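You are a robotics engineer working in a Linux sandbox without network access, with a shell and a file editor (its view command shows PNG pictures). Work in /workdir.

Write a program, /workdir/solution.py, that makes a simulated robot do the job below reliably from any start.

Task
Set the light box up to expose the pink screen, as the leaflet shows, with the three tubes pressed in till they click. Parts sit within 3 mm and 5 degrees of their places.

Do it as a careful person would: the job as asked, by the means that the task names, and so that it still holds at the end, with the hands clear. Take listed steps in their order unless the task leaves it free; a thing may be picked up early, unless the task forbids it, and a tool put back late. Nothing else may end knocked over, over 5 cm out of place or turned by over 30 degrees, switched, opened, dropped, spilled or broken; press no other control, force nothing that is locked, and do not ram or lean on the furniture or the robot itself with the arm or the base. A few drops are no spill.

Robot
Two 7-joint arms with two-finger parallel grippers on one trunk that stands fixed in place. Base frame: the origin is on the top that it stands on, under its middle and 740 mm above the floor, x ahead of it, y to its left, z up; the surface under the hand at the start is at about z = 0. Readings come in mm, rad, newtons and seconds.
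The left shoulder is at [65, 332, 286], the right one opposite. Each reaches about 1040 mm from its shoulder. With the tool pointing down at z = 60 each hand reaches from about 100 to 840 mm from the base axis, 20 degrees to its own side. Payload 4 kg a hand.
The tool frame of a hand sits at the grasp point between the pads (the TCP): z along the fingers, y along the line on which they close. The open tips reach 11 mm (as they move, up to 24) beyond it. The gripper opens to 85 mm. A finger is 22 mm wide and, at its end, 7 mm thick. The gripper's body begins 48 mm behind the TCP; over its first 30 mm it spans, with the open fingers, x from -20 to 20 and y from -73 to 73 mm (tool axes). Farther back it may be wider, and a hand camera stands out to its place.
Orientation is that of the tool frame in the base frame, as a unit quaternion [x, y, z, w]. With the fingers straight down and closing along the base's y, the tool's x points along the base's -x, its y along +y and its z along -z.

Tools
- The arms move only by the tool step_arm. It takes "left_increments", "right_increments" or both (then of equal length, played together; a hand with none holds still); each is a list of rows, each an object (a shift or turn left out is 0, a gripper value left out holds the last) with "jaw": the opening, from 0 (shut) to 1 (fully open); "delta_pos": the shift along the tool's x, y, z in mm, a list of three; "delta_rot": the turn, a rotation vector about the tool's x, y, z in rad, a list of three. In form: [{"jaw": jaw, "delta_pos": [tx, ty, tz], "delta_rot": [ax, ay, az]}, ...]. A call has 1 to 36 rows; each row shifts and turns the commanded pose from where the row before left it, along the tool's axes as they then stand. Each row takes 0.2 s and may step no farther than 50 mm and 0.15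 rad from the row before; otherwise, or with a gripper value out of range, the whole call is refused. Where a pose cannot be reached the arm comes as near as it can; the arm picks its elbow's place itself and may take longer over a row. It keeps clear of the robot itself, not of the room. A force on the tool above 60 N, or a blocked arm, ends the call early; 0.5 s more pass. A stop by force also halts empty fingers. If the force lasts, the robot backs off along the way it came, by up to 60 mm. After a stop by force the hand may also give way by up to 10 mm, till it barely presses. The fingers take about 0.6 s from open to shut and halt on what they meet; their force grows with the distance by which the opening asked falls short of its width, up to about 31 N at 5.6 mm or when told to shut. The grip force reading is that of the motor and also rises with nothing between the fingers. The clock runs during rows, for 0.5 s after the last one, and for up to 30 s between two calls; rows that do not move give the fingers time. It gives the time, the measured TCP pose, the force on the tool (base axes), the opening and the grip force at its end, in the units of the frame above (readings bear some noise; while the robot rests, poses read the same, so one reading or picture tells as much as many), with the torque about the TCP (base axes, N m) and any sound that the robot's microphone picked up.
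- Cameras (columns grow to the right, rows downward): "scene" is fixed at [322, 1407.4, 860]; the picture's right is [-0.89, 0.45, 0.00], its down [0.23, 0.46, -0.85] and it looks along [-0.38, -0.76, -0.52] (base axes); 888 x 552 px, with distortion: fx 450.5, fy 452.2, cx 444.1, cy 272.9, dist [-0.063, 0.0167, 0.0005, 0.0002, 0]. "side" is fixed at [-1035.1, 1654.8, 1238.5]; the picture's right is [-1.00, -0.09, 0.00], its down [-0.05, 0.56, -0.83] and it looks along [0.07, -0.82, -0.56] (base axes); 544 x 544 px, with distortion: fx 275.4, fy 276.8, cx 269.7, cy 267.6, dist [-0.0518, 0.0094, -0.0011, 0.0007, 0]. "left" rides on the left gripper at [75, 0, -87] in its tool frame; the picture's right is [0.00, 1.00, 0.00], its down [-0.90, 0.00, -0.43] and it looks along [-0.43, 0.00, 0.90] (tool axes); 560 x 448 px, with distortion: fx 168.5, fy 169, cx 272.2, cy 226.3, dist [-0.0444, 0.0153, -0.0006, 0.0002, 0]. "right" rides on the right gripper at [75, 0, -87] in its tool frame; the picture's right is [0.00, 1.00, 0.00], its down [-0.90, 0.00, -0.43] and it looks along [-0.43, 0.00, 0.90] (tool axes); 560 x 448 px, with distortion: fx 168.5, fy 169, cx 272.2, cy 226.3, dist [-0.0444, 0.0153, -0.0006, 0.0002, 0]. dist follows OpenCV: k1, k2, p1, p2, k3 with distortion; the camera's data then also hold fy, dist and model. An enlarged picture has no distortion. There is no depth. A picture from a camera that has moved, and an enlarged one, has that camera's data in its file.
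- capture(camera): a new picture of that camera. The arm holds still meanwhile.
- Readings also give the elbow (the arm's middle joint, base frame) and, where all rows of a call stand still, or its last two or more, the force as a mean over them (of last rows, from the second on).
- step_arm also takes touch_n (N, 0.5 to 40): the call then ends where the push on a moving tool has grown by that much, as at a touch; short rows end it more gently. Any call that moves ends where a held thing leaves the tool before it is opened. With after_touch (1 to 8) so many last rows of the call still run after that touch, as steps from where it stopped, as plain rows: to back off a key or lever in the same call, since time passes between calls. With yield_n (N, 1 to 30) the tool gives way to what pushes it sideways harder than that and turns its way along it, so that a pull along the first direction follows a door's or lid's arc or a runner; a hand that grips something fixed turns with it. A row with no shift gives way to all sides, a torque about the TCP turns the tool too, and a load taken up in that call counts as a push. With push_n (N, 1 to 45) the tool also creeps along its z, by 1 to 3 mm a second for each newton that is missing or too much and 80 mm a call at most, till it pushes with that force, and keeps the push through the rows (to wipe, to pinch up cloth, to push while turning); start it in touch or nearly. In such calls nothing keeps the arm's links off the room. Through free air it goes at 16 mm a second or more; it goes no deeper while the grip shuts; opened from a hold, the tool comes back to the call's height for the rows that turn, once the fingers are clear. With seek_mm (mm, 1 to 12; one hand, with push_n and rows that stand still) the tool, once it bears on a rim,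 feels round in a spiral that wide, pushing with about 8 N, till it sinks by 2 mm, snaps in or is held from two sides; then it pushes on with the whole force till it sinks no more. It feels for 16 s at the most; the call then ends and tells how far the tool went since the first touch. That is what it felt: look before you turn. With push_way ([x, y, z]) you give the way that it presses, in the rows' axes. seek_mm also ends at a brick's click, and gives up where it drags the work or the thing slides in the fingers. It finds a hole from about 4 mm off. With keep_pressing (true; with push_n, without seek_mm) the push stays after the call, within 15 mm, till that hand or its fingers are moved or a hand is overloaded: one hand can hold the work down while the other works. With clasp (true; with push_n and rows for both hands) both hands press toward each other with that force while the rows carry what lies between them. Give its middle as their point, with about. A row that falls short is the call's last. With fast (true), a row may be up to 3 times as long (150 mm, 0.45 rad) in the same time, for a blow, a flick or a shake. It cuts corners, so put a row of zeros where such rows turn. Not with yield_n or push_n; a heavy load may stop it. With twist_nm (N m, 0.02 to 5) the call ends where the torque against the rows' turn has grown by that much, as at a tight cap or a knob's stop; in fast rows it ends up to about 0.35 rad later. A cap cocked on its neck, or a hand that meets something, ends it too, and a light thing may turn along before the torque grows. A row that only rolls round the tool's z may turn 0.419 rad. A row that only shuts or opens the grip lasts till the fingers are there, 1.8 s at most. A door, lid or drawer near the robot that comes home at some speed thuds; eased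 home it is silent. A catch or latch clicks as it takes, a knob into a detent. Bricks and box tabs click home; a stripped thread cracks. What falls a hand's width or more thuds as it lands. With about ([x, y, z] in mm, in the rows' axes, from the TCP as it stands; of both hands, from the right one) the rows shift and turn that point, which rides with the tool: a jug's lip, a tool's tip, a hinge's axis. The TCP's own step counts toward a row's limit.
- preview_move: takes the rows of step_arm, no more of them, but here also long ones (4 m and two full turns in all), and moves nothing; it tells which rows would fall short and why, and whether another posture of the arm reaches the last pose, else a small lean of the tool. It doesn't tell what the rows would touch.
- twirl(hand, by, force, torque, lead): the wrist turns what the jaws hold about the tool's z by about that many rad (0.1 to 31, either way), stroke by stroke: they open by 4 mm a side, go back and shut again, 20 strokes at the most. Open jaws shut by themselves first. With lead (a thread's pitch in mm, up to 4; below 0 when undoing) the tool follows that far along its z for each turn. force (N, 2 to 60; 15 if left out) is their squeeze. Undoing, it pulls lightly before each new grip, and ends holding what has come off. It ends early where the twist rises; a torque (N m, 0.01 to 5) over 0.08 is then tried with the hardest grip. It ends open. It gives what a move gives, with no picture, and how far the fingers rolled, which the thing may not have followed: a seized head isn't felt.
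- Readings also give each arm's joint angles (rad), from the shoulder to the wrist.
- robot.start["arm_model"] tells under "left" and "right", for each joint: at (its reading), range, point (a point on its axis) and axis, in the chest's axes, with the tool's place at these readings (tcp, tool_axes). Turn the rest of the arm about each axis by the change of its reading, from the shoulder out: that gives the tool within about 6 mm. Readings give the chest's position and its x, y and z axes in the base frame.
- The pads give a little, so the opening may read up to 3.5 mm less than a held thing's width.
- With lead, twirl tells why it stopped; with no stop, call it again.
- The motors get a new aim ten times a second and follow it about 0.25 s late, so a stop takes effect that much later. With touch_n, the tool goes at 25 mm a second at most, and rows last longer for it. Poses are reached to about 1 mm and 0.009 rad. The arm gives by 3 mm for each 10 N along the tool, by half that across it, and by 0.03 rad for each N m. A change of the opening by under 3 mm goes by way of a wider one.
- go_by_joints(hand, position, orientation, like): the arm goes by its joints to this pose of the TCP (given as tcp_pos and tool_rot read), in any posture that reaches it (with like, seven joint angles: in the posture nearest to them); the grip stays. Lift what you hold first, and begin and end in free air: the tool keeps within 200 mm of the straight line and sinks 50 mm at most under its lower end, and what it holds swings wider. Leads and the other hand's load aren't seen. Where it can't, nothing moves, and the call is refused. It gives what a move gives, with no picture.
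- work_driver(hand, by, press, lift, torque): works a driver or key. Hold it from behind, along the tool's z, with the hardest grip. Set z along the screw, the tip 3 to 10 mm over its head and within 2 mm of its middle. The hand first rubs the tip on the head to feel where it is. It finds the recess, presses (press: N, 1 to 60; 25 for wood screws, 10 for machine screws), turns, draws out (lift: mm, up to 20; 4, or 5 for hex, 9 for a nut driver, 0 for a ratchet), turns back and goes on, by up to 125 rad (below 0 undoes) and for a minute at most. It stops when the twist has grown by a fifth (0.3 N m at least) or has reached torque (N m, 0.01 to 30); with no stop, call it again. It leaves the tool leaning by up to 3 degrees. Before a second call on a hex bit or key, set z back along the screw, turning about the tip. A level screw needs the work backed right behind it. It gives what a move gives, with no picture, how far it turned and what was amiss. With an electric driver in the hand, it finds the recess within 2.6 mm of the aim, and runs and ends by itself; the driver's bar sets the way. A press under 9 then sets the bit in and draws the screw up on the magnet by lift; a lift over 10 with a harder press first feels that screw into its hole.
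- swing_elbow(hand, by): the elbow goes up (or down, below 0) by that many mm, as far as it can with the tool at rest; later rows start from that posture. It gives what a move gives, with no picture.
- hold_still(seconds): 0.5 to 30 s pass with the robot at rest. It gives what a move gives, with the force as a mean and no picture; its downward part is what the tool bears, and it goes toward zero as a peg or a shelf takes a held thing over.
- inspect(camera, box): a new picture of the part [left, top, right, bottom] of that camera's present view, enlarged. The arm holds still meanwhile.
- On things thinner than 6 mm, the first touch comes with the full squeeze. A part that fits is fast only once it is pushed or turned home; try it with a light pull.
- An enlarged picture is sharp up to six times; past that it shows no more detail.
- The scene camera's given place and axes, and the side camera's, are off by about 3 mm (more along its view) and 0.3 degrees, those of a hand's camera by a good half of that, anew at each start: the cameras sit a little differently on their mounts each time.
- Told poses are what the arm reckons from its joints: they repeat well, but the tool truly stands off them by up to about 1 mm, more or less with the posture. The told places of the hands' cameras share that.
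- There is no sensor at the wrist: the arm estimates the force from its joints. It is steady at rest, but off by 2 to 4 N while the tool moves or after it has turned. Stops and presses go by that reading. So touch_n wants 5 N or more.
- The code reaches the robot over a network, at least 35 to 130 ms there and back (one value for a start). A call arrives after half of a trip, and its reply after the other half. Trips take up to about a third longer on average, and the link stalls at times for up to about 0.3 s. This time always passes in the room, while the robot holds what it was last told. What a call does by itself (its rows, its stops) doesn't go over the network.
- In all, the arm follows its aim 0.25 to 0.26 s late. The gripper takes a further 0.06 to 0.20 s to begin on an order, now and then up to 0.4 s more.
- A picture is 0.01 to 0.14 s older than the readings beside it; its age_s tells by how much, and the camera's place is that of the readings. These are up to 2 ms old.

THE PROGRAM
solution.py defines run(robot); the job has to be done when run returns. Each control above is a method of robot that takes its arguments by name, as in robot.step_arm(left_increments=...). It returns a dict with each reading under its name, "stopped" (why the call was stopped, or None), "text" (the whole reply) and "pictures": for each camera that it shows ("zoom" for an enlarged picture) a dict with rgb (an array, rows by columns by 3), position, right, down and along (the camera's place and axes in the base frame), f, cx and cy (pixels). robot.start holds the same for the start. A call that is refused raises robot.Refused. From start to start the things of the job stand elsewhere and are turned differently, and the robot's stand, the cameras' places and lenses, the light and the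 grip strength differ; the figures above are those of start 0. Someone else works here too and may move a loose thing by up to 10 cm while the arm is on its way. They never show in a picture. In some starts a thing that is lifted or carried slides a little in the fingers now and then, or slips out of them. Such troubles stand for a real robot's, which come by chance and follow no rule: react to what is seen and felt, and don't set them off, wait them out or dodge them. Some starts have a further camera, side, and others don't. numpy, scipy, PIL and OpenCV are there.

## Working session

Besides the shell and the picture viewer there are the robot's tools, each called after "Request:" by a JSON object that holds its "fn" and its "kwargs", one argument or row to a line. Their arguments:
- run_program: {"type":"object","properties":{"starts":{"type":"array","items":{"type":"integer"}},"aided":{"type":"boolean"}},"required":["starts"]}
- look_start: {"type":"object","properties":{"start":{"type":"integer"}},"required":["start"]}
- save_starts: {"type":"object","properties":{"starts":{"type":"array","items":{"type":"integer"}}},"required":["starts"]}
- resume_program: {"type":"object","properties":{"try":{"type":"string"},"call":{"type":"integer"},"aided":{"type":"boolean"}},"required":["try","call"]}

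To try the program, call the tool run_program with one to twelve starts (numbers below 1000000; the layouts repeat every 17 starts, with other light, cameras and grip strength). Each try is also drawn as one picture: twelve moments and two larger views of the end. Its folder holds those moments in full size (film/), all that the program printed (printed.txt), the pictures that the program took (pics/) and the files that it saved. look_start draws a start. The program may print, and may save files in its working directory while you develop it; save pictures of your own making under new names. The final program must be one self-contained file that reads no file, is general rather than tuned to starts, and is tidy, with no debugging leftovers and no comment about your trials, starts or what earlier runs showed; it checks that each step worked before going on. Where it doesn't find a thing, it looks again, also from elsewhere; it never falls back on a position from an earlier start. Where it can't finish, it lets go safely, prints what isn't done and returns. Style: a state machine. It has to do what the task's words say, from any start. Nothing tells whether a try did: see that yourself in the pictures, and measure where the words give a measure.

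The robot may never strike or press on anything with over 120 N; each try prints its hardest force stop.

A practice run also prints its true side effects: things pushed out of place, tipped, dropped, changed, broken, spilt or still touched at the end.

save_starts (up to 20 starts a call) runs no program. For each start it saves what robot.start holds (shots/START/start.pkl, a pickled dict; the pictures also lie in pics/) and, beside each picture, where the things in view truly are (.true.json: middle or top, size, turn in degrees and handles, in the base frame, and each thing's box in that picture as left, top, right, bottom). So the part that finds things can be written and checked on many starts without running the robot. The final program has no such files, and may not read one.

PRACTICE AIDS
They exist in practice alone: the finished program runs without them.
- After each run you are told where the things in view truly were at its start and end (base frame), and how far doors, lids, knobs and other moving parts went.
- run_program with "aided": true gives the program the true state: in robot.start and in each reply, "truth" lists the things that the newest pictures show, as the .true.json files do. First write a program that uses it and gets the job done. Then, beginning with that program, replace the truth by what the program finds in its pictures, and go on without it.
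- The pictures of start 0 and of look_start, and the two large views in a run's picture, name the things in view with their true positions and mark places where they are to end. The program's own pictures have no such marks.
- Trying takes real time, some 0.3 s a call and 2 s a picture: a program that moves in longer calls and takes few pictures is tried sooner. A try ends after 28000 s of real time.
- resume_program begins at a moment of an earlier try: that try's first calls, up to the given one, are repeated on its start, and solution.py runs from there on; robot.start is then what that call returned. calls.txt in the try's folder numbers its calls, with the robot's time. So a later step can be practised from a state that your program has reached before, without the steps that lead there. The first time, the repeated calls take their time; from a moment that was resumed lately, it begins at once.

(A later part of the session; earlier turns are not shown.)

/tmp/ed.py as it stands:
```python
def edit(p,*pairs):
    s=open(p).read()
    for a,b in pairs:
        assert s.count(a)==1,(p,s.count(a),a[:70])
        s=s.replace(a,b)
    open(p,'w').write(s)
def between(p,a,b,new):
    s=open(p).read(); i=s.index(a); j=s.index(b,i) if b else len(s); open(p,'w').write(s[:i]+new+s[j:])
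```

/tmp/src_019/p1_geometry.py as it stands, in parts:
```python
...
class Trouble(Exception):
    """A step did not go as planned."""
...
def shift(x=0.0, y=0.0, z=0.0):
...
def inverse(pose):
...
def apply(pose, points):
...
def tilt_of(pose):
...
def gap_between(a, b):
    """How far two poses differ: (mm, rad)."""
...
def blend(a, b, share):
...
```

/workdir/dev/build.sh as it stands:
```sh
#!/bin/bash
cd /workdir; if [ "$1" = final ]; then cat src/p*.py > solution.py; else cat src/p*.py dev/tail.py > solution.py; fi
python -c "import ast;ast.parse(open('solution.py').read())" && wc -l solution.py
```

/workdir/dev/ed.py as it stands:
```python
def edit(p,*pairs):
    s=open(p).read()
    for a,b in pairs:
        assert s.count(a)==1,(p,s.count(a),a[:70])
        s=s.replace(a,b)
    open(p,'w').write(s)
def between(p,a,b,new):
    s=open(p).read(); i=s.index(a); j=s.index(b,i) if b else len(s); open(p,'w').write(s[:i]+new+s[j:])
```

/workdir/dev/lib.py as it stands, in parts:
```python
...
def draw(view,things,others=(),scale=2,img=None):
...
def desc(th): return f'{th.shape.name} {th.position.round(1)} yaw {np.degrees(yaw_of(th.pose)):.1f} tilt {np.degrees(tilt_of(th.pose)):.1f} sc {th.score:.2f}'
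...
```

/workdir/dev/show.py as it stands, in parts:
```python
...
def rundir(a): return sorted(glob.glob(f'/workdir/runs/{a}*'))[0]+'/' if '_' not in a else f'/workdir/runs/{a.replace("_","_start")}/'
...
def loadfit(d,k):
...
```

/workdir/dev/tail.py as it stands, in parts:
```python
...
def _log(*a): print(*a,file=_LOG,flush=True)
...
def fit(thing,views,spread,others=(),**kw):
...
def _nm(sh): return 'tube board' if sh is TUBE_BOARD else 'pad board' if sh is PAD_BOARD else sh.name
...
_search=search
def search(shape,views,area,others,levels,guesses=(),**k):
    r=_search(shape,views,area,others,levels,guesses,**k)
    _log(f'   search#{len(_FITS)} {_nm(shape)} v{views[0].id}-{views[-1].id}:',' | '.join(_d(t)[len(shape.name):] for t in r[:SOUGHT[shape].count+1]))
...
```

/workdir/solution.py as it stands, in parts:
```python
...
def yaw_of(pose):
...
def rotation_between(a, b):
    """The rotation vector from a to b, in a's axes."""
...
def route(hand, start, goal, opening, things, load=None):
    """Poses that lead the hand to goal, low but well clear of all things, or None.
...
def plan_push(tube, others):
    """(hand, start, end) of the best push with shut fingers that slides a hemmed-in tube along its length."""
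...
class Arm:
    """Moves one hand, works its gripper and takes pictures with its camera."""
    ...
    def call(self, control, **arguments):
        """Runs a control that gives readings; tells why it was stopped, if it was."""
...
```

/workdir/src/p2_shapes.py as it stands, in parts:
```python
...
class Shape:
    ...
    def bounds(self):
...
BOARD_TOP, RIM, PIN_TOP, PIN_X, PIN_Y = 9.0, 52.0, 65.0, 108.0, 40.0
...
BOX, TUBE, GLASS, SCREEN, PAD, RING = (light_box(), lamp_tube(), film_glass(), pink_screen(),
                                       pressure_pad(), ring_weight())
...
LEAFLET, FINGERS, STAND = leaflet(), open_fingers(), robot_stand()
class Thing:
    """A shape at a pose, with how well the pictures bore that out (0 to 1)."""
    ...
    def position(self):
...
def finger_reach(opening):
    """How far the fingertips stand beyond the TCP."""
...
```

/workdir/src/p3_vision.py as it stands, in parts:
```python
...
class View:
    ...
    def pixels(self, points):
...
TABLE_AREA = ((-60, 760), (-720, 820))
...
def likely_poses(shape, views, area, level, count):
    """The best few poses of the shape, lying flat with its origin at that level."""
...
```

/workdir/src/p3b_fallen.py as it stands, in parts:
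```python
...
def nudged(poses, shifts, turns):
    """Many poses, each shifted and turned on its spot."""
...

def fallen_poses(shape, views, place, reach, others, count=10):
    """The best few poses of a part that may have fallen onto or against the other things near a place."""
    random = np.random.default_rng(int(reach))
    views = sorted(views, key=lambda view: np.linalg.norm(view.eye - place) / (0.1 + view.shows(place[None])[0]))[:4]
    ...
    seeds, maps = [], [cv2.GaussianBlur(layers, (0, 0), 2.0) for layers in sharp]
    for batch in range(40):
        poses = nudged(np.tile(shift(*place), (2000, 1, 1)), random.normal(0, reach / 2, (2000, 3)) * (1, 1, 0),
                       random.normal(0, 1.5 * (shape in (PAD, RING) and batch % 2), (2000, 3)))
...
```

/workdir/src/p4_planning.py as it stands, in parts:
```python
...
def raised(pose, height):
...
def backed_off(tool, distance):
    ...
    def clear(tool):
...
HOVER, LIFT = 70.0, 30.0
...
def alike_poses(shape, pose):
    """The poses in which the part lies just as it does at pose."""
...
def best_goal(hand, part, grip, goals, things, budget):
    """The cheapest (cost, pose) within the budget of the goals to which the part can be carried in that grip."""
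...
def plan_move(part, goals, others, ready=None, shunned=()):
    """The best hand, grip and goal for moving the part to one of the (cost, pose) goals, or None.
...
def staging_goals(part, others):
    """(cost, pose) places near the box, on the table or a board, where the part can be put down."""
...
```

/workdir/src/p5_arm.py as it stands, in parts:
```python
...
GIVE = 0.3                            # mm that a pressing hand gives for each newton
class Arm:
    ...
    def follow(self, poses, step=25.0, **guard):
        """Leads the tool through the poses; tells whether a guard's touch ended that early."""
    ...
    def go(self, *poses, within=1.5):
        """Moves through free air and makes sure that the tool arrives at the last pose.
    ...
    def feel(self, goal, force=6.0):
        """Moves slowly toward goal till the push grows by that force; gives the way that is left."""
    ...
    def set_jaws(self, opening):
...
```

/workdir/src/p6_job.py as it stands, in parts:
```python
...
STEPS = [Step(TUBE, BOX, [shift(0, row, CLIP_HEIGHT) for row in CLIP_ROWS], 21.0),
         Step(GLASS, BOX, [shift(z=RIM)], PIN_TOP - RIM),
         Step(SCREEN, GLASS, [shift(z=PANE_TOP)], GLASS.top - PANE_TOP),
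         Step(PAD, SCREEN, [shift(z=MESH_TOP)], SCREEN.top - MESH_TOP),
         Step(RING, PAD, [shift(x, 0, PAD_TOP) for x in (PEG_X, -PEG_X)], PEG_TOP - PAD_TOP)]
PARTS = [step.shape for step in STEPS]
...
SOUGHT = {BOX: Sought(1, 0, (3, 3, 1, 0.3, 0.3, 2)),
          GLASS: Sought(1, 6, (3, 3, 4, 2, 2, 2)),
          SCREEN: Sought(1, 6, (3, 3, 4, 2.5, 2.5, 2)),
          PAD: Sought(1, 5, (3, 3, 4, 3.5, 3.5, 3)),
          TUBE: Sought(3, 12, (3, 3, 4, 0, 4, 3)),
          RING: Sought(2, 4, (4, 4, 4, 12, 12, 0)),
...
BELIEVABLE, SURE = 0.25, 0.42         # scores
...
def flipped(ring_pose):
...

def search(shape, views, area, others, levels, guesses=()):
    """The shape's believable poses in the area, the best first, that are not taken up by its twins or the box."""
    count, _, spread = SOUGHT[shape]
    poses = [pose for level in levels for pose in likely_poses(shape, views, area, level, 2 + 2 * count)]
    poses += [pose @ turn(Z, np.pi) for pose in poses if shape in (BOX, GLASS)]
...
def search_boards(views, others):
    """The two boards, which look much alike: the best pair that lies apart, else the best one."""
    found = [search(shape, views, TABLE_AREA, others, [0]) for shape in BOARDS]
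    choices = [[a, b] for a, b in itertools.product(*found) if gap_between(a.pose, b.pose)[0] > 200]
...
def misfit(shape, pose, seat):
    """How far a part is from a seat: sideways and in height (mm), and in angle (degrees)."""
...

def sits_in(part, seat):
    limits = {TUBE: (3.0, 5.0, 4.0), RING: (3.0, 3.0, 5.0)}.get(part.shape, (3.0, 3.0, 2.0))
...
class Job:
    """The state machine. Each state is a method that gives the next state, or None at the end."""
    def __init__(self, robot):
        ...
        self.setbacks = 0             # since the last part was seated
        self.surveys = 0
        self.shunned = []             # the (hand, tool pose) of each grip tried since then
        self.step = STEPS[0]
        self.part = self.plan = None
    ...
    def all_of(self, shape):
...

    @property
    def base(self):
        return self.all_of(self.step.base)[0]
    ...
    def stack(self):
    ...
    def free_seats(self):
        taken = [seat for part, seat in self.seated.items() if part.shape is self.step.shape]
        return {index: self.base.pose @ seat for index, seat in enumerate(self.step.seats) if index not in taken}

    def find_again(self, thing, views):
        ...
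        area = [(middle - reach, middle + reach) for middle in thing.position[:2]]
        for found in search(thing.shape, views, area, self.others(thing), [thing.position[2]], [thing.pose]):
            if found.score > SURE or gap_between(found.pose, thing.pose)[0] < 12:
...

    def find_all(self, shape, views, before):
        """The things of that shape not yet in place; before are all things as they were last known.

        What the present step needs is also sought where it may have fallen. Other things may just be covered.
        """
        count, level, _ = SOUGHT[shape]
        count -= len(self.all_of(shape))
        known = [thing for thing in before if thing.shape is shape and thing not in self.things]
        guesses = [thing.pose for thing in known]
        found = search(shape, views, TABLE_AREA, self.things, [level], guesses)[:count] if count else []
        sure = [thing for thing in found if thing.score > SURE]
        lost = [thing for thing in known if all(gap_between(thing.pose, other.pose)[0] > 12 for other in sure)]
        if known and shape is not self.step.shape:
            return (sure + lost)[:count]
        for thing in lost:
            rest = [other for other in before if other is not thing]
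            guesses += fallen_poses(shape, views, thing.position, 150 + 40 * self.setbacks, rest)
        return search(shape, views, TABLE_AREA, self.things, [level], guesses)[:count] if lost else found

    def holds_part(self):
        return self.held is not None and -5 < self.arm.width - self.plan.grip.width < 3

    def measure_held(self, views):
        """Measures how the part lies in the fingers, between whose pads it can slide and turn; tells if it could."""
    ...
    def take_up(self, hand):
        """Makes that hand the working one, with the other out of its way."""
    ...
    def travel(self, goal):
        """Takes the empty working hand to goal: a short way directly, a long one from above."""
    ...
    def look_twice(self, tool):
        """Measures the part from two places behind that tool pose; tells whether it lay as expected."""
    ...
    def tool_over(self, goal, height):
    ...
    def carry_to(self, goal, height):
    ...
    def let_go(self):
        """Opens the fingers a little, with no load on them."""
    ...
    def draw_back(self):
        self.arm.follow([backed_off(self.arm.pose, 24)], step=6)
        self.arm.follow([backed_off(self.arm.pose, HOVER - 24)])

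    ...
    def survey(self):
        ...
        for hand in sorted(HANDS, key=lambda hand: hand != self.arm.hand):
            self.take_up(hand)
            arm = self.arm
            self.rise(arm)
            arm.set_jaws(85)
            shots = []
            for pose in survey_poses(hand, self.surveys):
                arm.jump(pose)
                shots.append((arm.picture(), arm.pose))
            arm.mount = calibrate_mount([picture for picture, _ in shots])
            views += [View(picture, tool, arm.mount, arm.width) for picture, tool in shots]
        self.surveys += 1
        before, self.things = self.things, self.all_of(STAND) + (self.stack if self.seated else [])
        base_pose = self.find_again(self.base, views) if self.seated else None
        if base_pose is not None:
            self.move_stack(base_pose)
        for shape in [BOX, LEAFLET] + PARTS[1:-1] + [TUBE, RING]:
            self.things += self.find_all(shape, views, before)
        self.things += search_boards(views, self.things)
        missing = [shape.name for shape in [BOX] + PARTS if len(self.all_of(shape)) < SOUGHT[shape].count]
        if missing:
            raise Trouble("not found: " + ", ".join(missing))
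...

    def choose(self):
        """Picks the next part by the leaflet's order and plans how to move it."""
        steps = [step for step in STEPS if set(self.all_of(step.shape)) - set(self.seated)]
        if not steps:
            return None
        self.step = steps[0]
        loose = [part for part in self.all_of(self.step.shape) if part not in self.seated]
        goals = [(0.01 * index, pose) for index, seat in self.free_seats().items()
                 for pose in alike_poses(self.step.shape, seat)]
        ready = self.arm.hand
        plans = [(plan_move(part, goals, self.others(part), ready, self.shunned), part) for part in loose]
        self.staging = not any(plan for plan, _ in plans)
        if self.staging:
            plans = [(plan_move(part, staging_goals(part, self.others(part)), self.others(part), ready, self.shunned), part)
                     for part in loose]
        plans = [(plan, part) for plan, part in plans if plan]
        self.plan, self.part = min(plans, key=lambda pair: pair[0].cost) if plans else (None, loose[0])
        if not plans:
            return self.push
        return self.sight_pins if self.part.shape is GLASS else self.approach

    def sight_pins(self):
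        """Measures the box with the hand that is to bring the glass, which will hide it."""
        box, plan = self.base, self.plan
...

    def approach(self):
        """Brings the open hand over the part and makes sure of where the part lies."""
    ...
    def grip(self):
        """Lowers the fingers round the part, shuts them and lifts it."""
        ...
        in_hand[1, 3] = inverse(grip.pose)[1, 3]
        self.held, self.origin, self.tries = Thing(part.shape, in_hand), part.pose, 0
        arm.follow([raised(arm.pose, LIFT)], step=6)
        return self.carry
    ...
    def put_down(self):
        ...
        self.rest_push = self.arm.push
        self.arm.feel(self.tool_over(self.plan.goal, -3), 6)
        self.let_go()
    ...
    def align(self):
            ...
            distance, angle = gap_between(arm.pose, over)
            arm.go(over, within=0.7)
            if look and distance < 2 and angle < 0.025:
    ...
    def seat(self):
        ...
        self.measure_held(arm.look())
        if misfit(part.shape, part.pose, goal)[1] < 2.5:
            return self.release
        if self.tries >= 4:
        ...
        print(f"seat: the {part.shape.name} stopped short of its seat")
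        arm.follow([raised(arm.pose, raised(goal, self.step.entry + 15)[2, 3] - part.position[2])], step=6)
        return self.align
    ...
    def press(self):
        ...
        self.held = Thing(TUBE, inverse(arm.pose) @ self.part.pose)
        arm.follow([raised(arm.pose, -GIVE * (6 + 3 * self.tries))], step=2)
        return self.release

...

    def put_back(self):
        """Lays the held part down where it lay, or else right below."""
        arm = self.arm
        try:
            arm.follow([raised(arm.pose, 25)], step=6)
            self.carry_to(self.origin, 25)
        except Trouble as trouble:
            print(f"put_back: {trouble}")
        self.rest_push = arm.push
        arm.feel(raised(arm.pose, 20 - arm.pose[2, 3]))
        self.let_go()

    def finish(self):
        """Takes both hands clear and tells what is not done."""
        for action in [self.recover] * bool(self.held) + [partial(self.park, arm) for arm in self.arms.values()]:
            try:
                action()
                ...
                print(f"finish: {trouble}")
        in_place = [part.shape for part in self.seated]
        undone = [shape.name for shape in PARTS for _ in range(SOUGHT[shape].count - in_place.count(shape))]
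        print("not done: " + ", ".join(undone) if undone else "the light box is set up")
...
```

```bash
cd /workdir; python - <<'E'
import sys; sys.path.insert(0,'dev')
from ed import *
edit('src/p3b_fallen.py',('def fallen_poses(shape, views, place, reach, others, count=10):','def fallen_poses(shape, views, place, others, count=10):'),
('np.random.default_rng(int(reach))','np.random.default_rng()'),
('''    for batch in range(40):
        poses = nudged(np.tile(shift(*place), (2000, 1, 1)), random.normal(0, reach / 2, (2000, 3)) * (1, 1, 0),''',
'''    for batch, scatter in enumerate(np.geomspace(50, 220, 50)):
        poses = nudged(np.tile(shift(*place), (2000, 1, 1)), random.normal(0, scatter, (2000, 3)) * (1, 1, 0),'''))
P='src/p6_job.py'
between(P,'    def find_all','    def holds_part','''    def find_all(self, shape, views, before):
        """The things of that shape not yet in place, given all things as they were last known.

        A thing that a later step needs may just be covered, and is then taken to lie where it lay.
        Any other is also sought where it may have fallen, and gets the score 0 if it is not found.
        """
        count = SOUGHT[shape].count - len(self.all_of(shape))
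        known = [thing for thing in before if thing.shape is shape and thing not in self.things]
        guesses = [thing.pose for thing in known]
        found = search(shape, views, TABLE_AREA, self.things, SOUGHT[shape].level, guesses) if count else []
        sure = [thing for thing in found if thing.score > SURE]
        lost = [thing for thing in known if all(gap_between(thing.pose, other.pose)[0] > 12 for other in sure)]
        if known and shape is not self.step.shape and all(thing.score for thing in lost):
            return (sure + lost)[:count]
        if lost and shape in PARTS:
            for thing in lost:
                rest = [other for other in before if other.score and other is not thing]
                guesses += fallen_poses(shape, views, thing.position, rest)
            found = search(shape, views, TABLE_AREA, self.things, SOUGHT[shape].level, guesses)
        unseen = [thing.pose for thing in lost] + [shift(300, 0, 0)] * count
        return (found + [Thing(shape, pose, 0.0) for pose in unseen])[:count]

''')
edit(P,('def search(shape, views, area, others, levels, guesses=()):','def search(shape, views, area, others, level, guesses=()):'),
('poses = [pose for level in levels for pose in likely_poses(shape, views, area, level, 2 + 2 * count)]','poses = likely_poses(shape, views, area, level, 2 + 2 * count)'),
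('search(shape, views, TABLE_AREA, others, [0])','search(shape, views, TABLE_AREA, others, 0)'),
('[thing.position[2]], [thing.pose]):','thing.position[2], [thing.pose]):'),
('''        missing = [shape.name for shape in [BOX] + PARTS if len(self.all_of(shape)) < SOUGHT[shape].count]
''','''        missing = [thing.shape.name for thing in self.things if not thing.score and thing.shape is not LEAFLET]
        self.things = [thing for thing in self.things if thing.score or thing.shape is not LEAFLET]
'''))
between(P,'    def choose','    def sight_pins','''    def choose(self):
        """Picks the next part by the leaflet's order, first one that lies on the box, and plans how to move it."""
        if not self.seated_of(GLASS) and sum(arm.clicks for arm in self.arms.values()) < len(self.seated):
            print("choose: a tube has popped out of its clips")
            self.seated.clear()
        steps = [step for step in STEPS if set(self.all_of(step.shape)) - set(self.seated)]
        if not steps:
            return None
        self.step = steps[0]
        loose = [part for part in self.all_of(self.step.shape) if part not in self.seated]
        loose = [part for part in loose if lies_on(part, self.stack[0])] or loose
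        seats = [(0.01 * index, pose) for index, seat in self.free_seats().items()
                 for pose in alike_poses(self.step.shape, seat)]
        for self.staging in (False, True):
            plans = [(self.plan_for(part, seats), part) for part in loose]
            plans = [(plan, part) for plan, part in plans if plan]
            if plans:
                self.plan, self.part = min(plans, key=lambda pair: pair[0].cost)
                return self.sight_pins if self.part.shape is GLASS and not self.staging else self.approach
        self.part = loose[0]
        return self.push

''')
edit(P,('''    @property
    def base(self):''','''    def seated_of(self, shape):
        return [seat for part, seat in self.seated.items() if part.shape is shape]

    @property
    def base(self):'''),
('''        taken = [seat for part, seat in self.seated.items() if part.shape is self.step.shape]
''','''        taken = self.seated_of(self.step.shape)
'''),
('''    def holds_part(self):''','''    def plan_for(self, part, seats):
        """How to move the part to a seat or, when staging, to a free place. A ring on its side has two tops."""
        others = self.others(part)
        goals = staging_goals(part, others) if self.staging else seats
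        plan = plan_move(part, goals, others, self.arm.hand, self.shunned)
        if plan is None and part.shape is RING and tilt_of(part.pose) > 1:
            part.pose = flipped(part.pose)
            plan = plan_move(part, goals, others, self.arm.hand, self.shunned)
        return plan

    def holds_part(self):'''),
('''def sits_in(''','''def lies_on(part, box):
    points = apply(inverse(box.pose) @ part.pose, part.shape.supports)
    return np.all(np.abs(points[:, :2]) < BOX.bounds[:2, 1] - 5, axis=1).any()


def sits_in('''),
('''        in_place = [part.shape for part in self.seated]
        undone = [shape.name for shape in PARTS for _ in range(SOUGHT[shape].count - in_place.count(shape))]''',
'''        undone = [shape.name for shape in PARTS for _ in range(SOUGHT[shape].count - len(self.seated_of(shape)))]'''))
between(P,'        self.take_up(hand)\n        arm, planned_for','    def approach','''        self.take_up(hand)
        arm, planned_for = self.arm, part.position
        self.setbacks += 1
        arm.set_jaws(85)
        if not self.look_twice(shift(*(part.position - start[:3, 3]) * (1, 1, 0)) @ raised(start, 45)):
            return self.choose
        start, end = (shift(*(part.position - planned_for) * (1, 1, 0)) @ pose for pose in (start, end))
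        arm.set_jaws(0)
        self.travel(backed_off(start, HOVER))
        arm.go(backed_off(start, 32), within=0.9)
        if arm.feel(start) > 4:
            raise Trouble("the fingers met something beside the tube")
        arm.feel(end, 8)
        part.pose = shift(*(arm.pose[:3, 3] - start[:3, 3]) * (1, 1, 0)) @ part.pose
        arm.follow([blend(arm.aim, start, 3 / max(gap_between(arm.aim, start)[0], 3))])
        self.draw_back()
        return self.choose

''')
edit(P,('''        self.held, self.origin, self.tries = Thing(part.shape, in_hand), part.pose, 0
''','''        self.held, self.tries = Thing(part.shape, in_hand), 0
        self.pinched = apply(inverse(in_hand), finger_reach(grip.width) * Z)
'''),
('self.arm.feel(self.tool_over(self.plan.goal, -3), 6)','self.arm.feel(self.tool_over(self.plan.goal, -BOARD_TOP))'),
('''        if misfit(part.shape, part.pose, goal)[1] < 2.5:
''','''        if arm.clicked and part.shape is TUBE or misfit(part.shape, part.pose, goal)[1] < 2.5:
'''),
('''        arm.follow([raised(arm.pose, -GIVE * (6 + 3 * self.tries))], step=2)
''','''        arm.press(12 + 3 * self.tries)
'''),
('arm.go(over, within=0.7)','arm.go(over, within=1.0)'),
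('''        self.arm.follow([backed_off(self.arm.pose, 24)], step=6)
        self.arm.follow([backed_off(self.arm.pose, HOVER - 24)])''','''        self.arm.follow([backed_off(self.arm.aim, 24)], step=6)
        self.arm.follow([backed_off(self.arm.aim, HOVER - 24)])'''),
('''        arm.follow([raised(arm.pose, LIFT)], step=6)''','''        arm.follow([raised(arm.aim, LIFT)], step=6)'''),
('''arm.follow([raised(arm.pose, raised(goal, self.step.entry + 15)[2, 3] - part.position[2])], step=6)''',
'''arm.follow([raised(arm.aim, goal[2, 3] + self.step.entry + 15 - part.position[2])], step=6)'''))
between(P,'    def put_back','    def finish','''    def put_back(self):
        """Lays the held part down on a free place nearby, or else right below."""
        arm, part, others = self.arm, self.part, self.others(self.part)
        try:
            arm.follow([raised(arm.aim, 25)], step=6)
            part.pose = arm.pose @ self.held.pose
            _, place = best_goal(arm.hand, part, self.plan.grip, staging_goals(part, others), others, np.inf)
            if place is not None:
                self.carry_to(place, 25)
        except Trouble as trouble:
            print(f"put_back: {trouble}")
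        self.rest_push = arm.push
        arm.feel(raised(arm.aim, 15 - arm.aim[2, 3]))
        self.let_go()

''')
edit('dev/tail.py',('def search(shape,views,area,others,levels,guesses=(),**k):','def search(shape,views,area,others,levels,guesses=(),**k):\n    if not views: return []'))
E
cat dev/build.sh; ls src
```

```text
#!/bin/bash
cd /workdir; if [ "$1" = final ]; then cat src/p*.py > solution.py; else cat src/p*.py dev/tail.py > solution.py; fi
python -c "import ast;ast.parse(open('solution.py').read())" && wc -l solution.py
p1_geometry.py
p2_shapes.py
p3_vision.py
p3b_fallen.py
p4_planning.py
p5_arm.py
p6_job.py
```

```bash
cd /workdir; python - <<'E'
import sys; sys.path.insert(0,'dev')
from ed import *
P='src/p6_job.py'
edit(P,('''        if not self.seated_of(GLASS) and sum(arm.clicks for arm in self.arms.values()) < len(self.seated):
            print("choose: a tube has popped out of its clips")
            self.seated.clear()
''','''        clicked_in = sum(arm.clicks for arm in self.arms.values())
        if clicked_in < len(self.seated) and not self.seated_of(GLASS) and not self.tubes_redone:
            print("choose: a tube has popped out of its clips")
            self.seated, self.tubes_redone = {}, True
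'''),('''        self.surveys = 0
''','''        self.surveys = 0
        self.tubes_redone = False
'''))
E
cat > dev/drops.py <<'E'

# ======== DEV ONLY: forced drops
_DROP={'row':None,'done':[]}; _RNG=[None]
_carry_to=Job.carry_to
def _ct(self,goal,height):
    arm=self.arm; sh=self.part.shape
    if _RNG[0] is None: _RNG[0]=np.random.default_rng(int(abs(np.array(arm.robot.start['left_tcp_pos'])).sum()*10)+_SALT)
    if _sys._getframe(1).f_code.co_name=='carry' and not self.staging and _DROP['done'].count(sh.name)<_NDROP.get(sh.name,0):
        poses=route(arm.hand,arm.pose,self.tool_over(goal,height),arm.width,self.others(self.part),self.held)
        if poses:
            box=self.stack[0]
            def out(p):
                c=apply(inverse(box.pose)@p@self.held.pose,sh.middle); return max(abs(c[0])-120,abs(c[1])-85)
            o=np.array([out(p) for p in poses]); w=0.15+((o<50)&(o>-45)); w[:1]=0
            k=_RNG[0].choice(len(poses),p=w/w.sum()); _DROP['done'].append(sh.name)
            arm.follow(poses[:max(k-8,1)])
            aims=[arm.aim]+poses[max(k-8,1):k+2]
            rows=[{"delta_pos":apply(inverse(a),b[:3,3]).tolist(),"delta_rot":rotation_between(a,b).tolist()} for a,b in zip(aims,aims[1:])]
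            rows=[r for r in rows if np.linalg.norm(r['delta_pos'])<49 and np.linalg.norm(r['delta_rot'])<0.149] or [{}]
            rows[max(len(rows)-3,0)]['jaw']=min((arm.width+16)/85,1)
            arm.call('step_arm',**{arm.hand+'_increments':rows}); arm.aim=arm.pose
            raise Trouble(f'FORCED DROP {sh.name} out={o[k]:.0f}')
    return _carry_to(self,goal,height)
Job.carry_to=_ct
E
cat >> dev/tail.py <<'E'
_TRUE={}
_ask=Arm.ask
def _a(self,control,**kw):
    r=_ask(self,control,**kw)
    if control=='capture' and r.get('truth'):
        t=r['truth']; t=t['things'] if isinstance(t,dict) else t
        for x in t: _TRUE.setdefault(x['name'],{})[tuple(x['centre'])]=x
    return r
Arm.ask=_a
_sv=Job.survey
def _s(self):
    _TRUE.clear()
    try: return _sv(self)
    finally:
        key={'tube':'lamp tube','film glass':'framed film glass','screen':'coated screen','pad':'pressure pad','ring':'ring weight'}[self.step.shape.name]
        if _TRUE: _log('   TRUE',[(x['centre'],x['yaw'],x['tilt']) for x in _TRUE.get(key,{}).values()])
        _log('   BELIEF',[(apply(t.pose,t.shape.bounds.mean(1)).round().tolist(),round(np.degrees(yaw_of(t.pose))),round(np.degrees(tilt_of(t.pose))),round(float(t.score),2)) for t in self.all_of(self.step.shape) if t not in self.seated])
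        _pk.dump(([(_nm(t.shape),t.pose,t.score,self.seated.get(t)) for t in self.things],self.step.shape.name),open(f'world{self.surveys:02d}.pkl','wb'))
_s.__name__='survey'; Job.survey=_s
E
cat > dev/build.sh <<'E'
#!/bin/bash
# build.sh [final | drops SALT "{'tube':2,...}"]
cd /workdir
if [ "$1" = final ]; then cat src/p*.py > solution.py
elif [ "$1" = drops ]; then (cat src/p*.py dev/tail.py; echo "_SALT=$2; _NDROP=$3"; cat dev/drops.py) > solution.py
else cat src/p*.py dev/tail.py > solution.py; fi
python -c "import ast;ast.parse(open('solution.py').read())" && wc -l solution.py
E
LC_ALL=C ls src/p*.py; echo src/p*.py; dev/build.sh; python -m pyflakes solution.py 2>&1 | head
cat > /tmp/t6.py <<'E'
import sys; sys.path.insert(0,'/workdir/dev')
from show import *
np.set_printoptions(suppress=True,precision=1)
# held tube fits again with the wider mask
for run,ks in (('019_2',(47,69,75)),('019_10',(20,28,36))):
    d=rundir(run)
    for k in ks:
        g,r,vs,sp,ot=loadfit(d,k)
        if g.shape is not TUBE: continue
        tool=vs[0].pose@inverse(pickle.load(open(d+f'v{pickle.load(open(d+"fits.pkl","rb"))[k][3][0]:03d}.pkl','rb'))[2])
        pivot=inverse(g.pose)@tool@shift(z=18)
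        print(run,k,[ (x.position,round(np.degrees(x.pose[2,0]),1),round(x.score,2)) for x in [g]+[fit(g,vs,s,ot,pivot=pivot) for s in ((1,.4,1,.4,1.5,.4),(4,.4,4,.4,6,.4))]])
d=rundir('019_10')
for k in (67,73,77,80,83,89):
    g,r,vs,sp,ot=loadfit(d,k)
    area=TABLE_AREA if len(vs)>4 else [(m-200,m+200) for m in g.position[:2]]
    print(k,[desc(t) for t in search(TUBE,vs,area,ot,g.position[2],[g.pose])])
g,r,vs,sp,ot=loadfit(d,93); t0=time.time()
p=plan_push(r,ot); print(p[0],p[1][:3,3],p[2][:3,3],time.time()-t0)
r.pose=shift(*(p[2][:3,3]-p[1][:3,3]))@r.pose
t0=time.time(); G=staging_goals(r,ot); print(len(G),time.time()-t0,[(round(c,1),g[:3,3]) for c,g in G[::10]])
pl=plan_move(r,G,ot); print(pl.cost,pl.hand,pl.grip.pose[:3,3],pl.goal[:3,3],time.time()-t0)
E
python /tmp/t6.py
```

```text
src/p1_geometry.py
src/p2_shapes.py
src/p3_vision.py
src/p3b_fallen.py
src/p4_planning.py
src/p5_arm.py
src/p6_job.py
src/p1_geometry.py src/p2_shapes.py src/p3_vision.py src/p3b_fallen.py src/p4_planning.py src/p5_arm.py src/p6_job.py
1766 solution.py
python3.13: No module named pyflakes
019_2 47 [(array([ 317.4, -134.6,   55.6]), np.float64(0.2), 1.0), (array([ 317.4, -134.5,   54.6]), np.float64(-0.7), np.float64(0.68)), (array([ 317.5, -134.6,   57.7]), np.float64(1.7), np.float64(0.67))]
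019_2 69 [(array([ 317.1, -135.3,   56.1]), np.float64(0.1), 1.0), (array([ 317. , -135.3,   55.9]), np.float64(0.1), np.float64(0.62)), (array([ 317. , -135.2,   57.6]), np.float64(1.4), np.float64(0.65))]
019_2 75 [(array([ 317.2, -135.6,   31.6]), np.float64(0.6), 1.0), (array([ 317.1, -135. ,   31.6]), np.float64(0.6), np.float64(0.63)), (array([ 317.1, -135.3,   30. ]), np.float64(2.5), np.float64(0.69))]
019_10 20 [(array([360.8, 165.4,  28.7]), np.float64(-0.1), 1.0), (array([360.7, 165.5,  28.6]), np.float64(-0.2), np.float64(0.57)), (array([360.7, 166.6,  27.4]), np.float64(-0.8), np.float64(0.56))]
019_10 28 [(array([360.9, 165.5,  24.7]), np.float64(0.2), 1.0), (array([360.6, 165.1,  24.8]), np.float64(1.8), np.float64(0.53)), (array([360.9, 165.6,  29. ]), np.float64(-2.6), np.float64(0.52))]
019_10 36 [(array([360.9, 165.9,  28.4]), np.float64(-0.2), 1.0), (array([360.8, 166.1,  28.2]), np.float64(-0.3), np.float64(0.52)), (array([360.7, 166.9,  27.4]), np.float64(-0.6), np.float64(0.53))]
67 []
73 ['tube [375.2 308.    8.6] yaw -1.2 tilt 1.1 sc 0.53']
77 ['tube [376.  308.6   8. ] yaw -0.9 tilt 0.6 sc 0.66']
80 []
83 []
89 ['tube [375.8 308.1  11.6] yaw 178.8 tilt 1.4 sc 0.60']
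left [465.4 310.5  29.1] [385.4 312.   29.1] 14.42359209060669
80 0.8038561344146729 [(np.float64(0.4), array([200. , 225.8,   8. ])), (np.float64(2.2), array([350. , 345.8,  17.3])), (np.float64(2.4), array([350. , 405.8,  17.3])), (np.float64(2.4), array([170. , 315.8,   8. ])), (np.float64(2.4), array([170. , 345.8,   8. ])), (np.float64(2.5), array([170. , 375.8,   8. ])), (np.float64(2.5), array([170. , 225.8,   8. ])), (np.float64(2.5), array([230. , 165.8,   8. ]))]
8.842719040606344 right [-42.8  -4.9  22.5] [200.  225.8   8. ] 2.951244831085205
```

```bash
cd /workdir; cat > /tmp/t7.py <<'E'
import sys; sys.path.insert(0,'/workdir/dev')
from show import *
ims=[]
for run,k,j in (('019_2',69,1),('019_2',75,0),('019_10',17,1),('019_10',20,0)):
    d=rundir(run); g,r,vs,sp,ot=loadfit(d,k); v=vs[j]
    tool=vs[0].pose@inverse(pickle.load(open(d+f'v{pickle.load(open(d+"fits.pkl","rb"))[k][3][0]:03d}.pkl','rb'))[2])
    pivot=inverse(g.pose)@tool@shift(z=18)
    for s in ((1,.4,1,.4,1.5,.4),(4,.4,4,.4,6,.4)):
        r=fit(g,vs,s,ot,pivot=pivot)
        px=v.pixels(apply(g.pose,g.shape.skin)); lo=px.min(0)-(12,8); hi=px.max(0)+(12,8); sc=950/(hi[1]-lo[1])
        im=draw(v,[r],ot,scale=sc); im=im[max(int(lo[1]*sc),0):int(hi[1]*sc),int(lo[0]*sc):int(hi[0]*sc)]
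        o=np.zeros((960,im.shape[1],3),np.uint8); o[:im.shape[0]]=np.clip(255*(im/255.)**0.7,0,255); ims.append(o)
cv2.imwrite('/tmp/show.png',np.hstack(ims)); print(np.hstack(ims).shape)
E
python /tmp/t7.py
```

```text
(960, 2126, 3)
```

View /tmp/show.png

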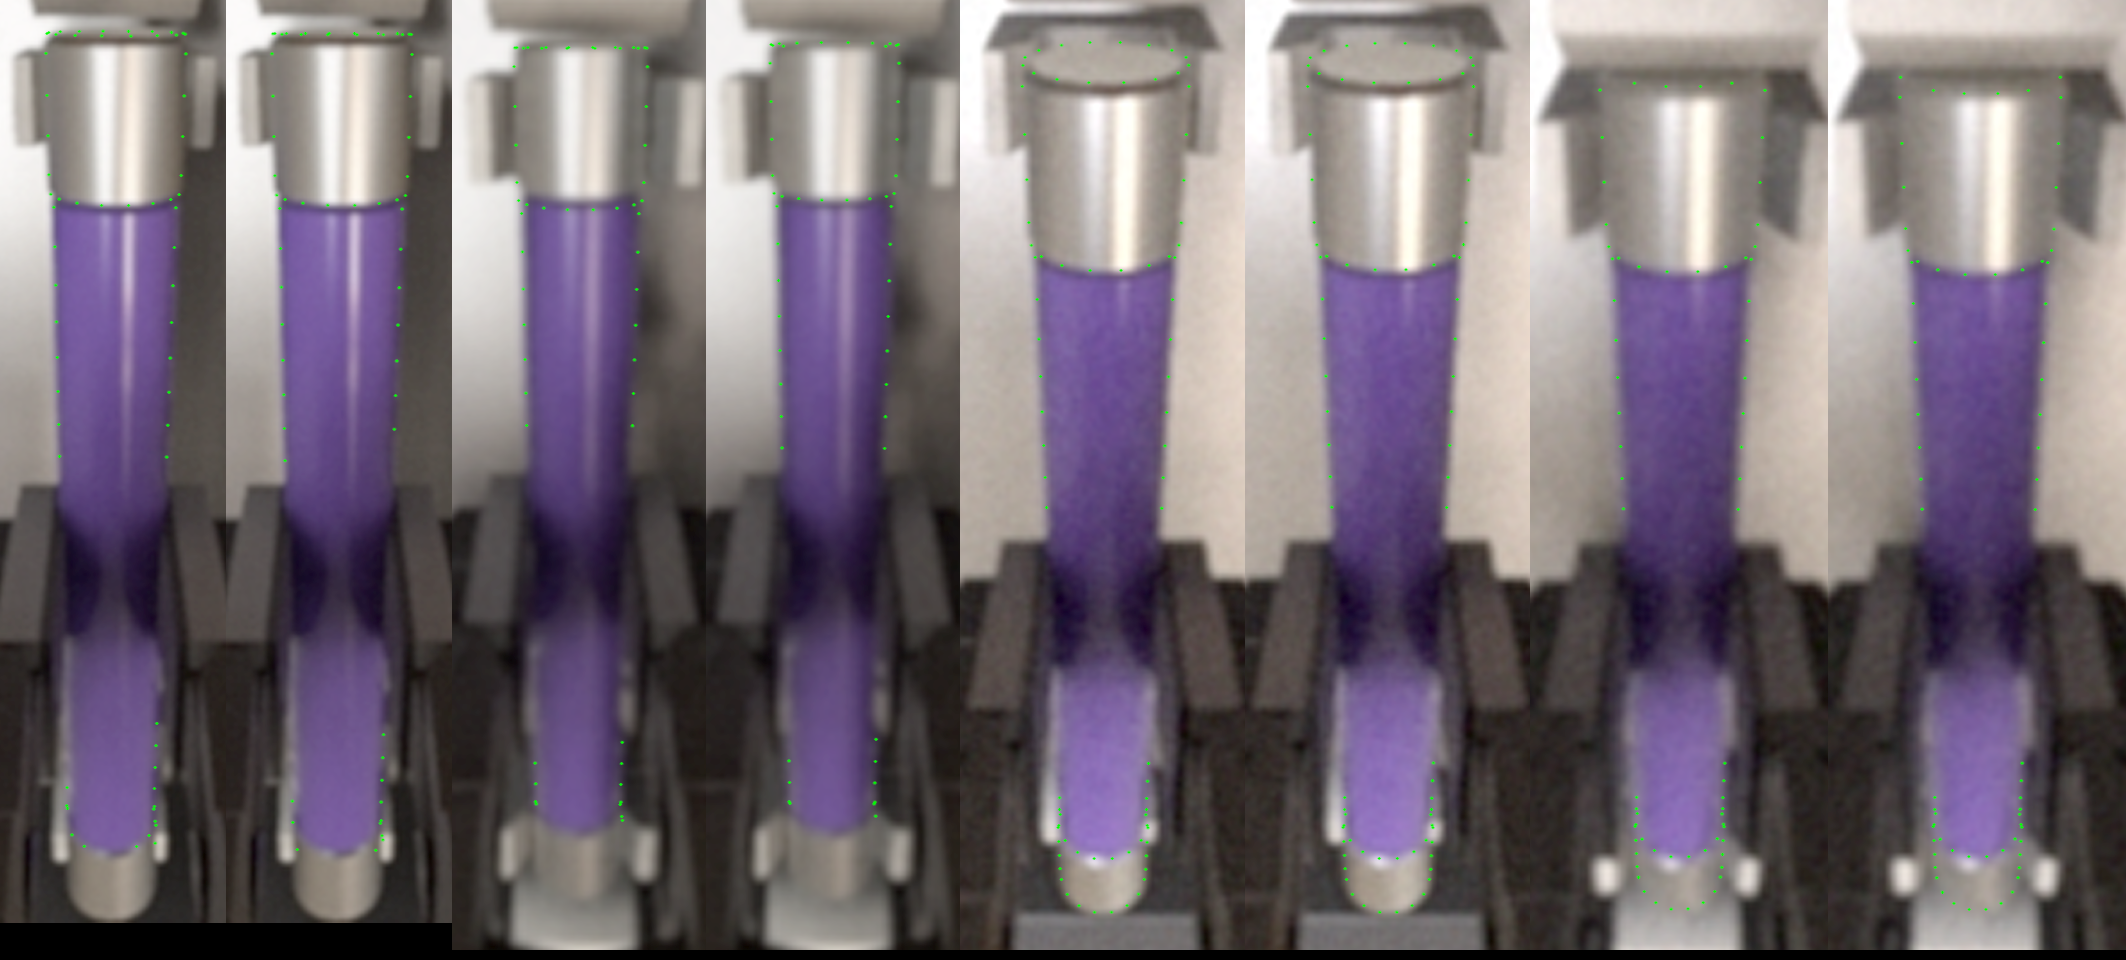

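```bash
cd /workdir; ls; ls runs | tail -20; wc -l src/*.py; cat dev/build.sh
```

```text
dev
pics
runs
shots
solution.py
src
start0
010_start3
011_start0
012_start0
013_start0
014_start0
015_start0
016_start0
017_start1
017_start2
017_start3
017_start4
017_start5
017_start6
018_start6
019_start1
019_start10
019_start13
019_start2
019_start6
019_start7
   79 src/p1_geometry.py
  316 src/p2_shapes.py
  256 src/p3_vision.py
  106 src/p3b_fallen.py
  248 src/p4_planning.py
  139 src/p5_arm.py
  550 src/p6_job.py
 1694 total
#!/bin/bash
# build.sh [final | drops SALT "{'tube':2,...}"]
cd /workdir
if [ "$1" = final ]; then cat src/p*.py > solution.py
elif [ "$1" = drops ]; then (cat src/p*.py dev/tail.py; echo "_SALT=$2; _NDROP=$3"; cat dev/drops.py) > solution.py
else cat src/p*.py dev/tail.py > solution.py; fi
python -c "import ast;ast.parse(open('solution.py').read())" && wc -l solution.py
```

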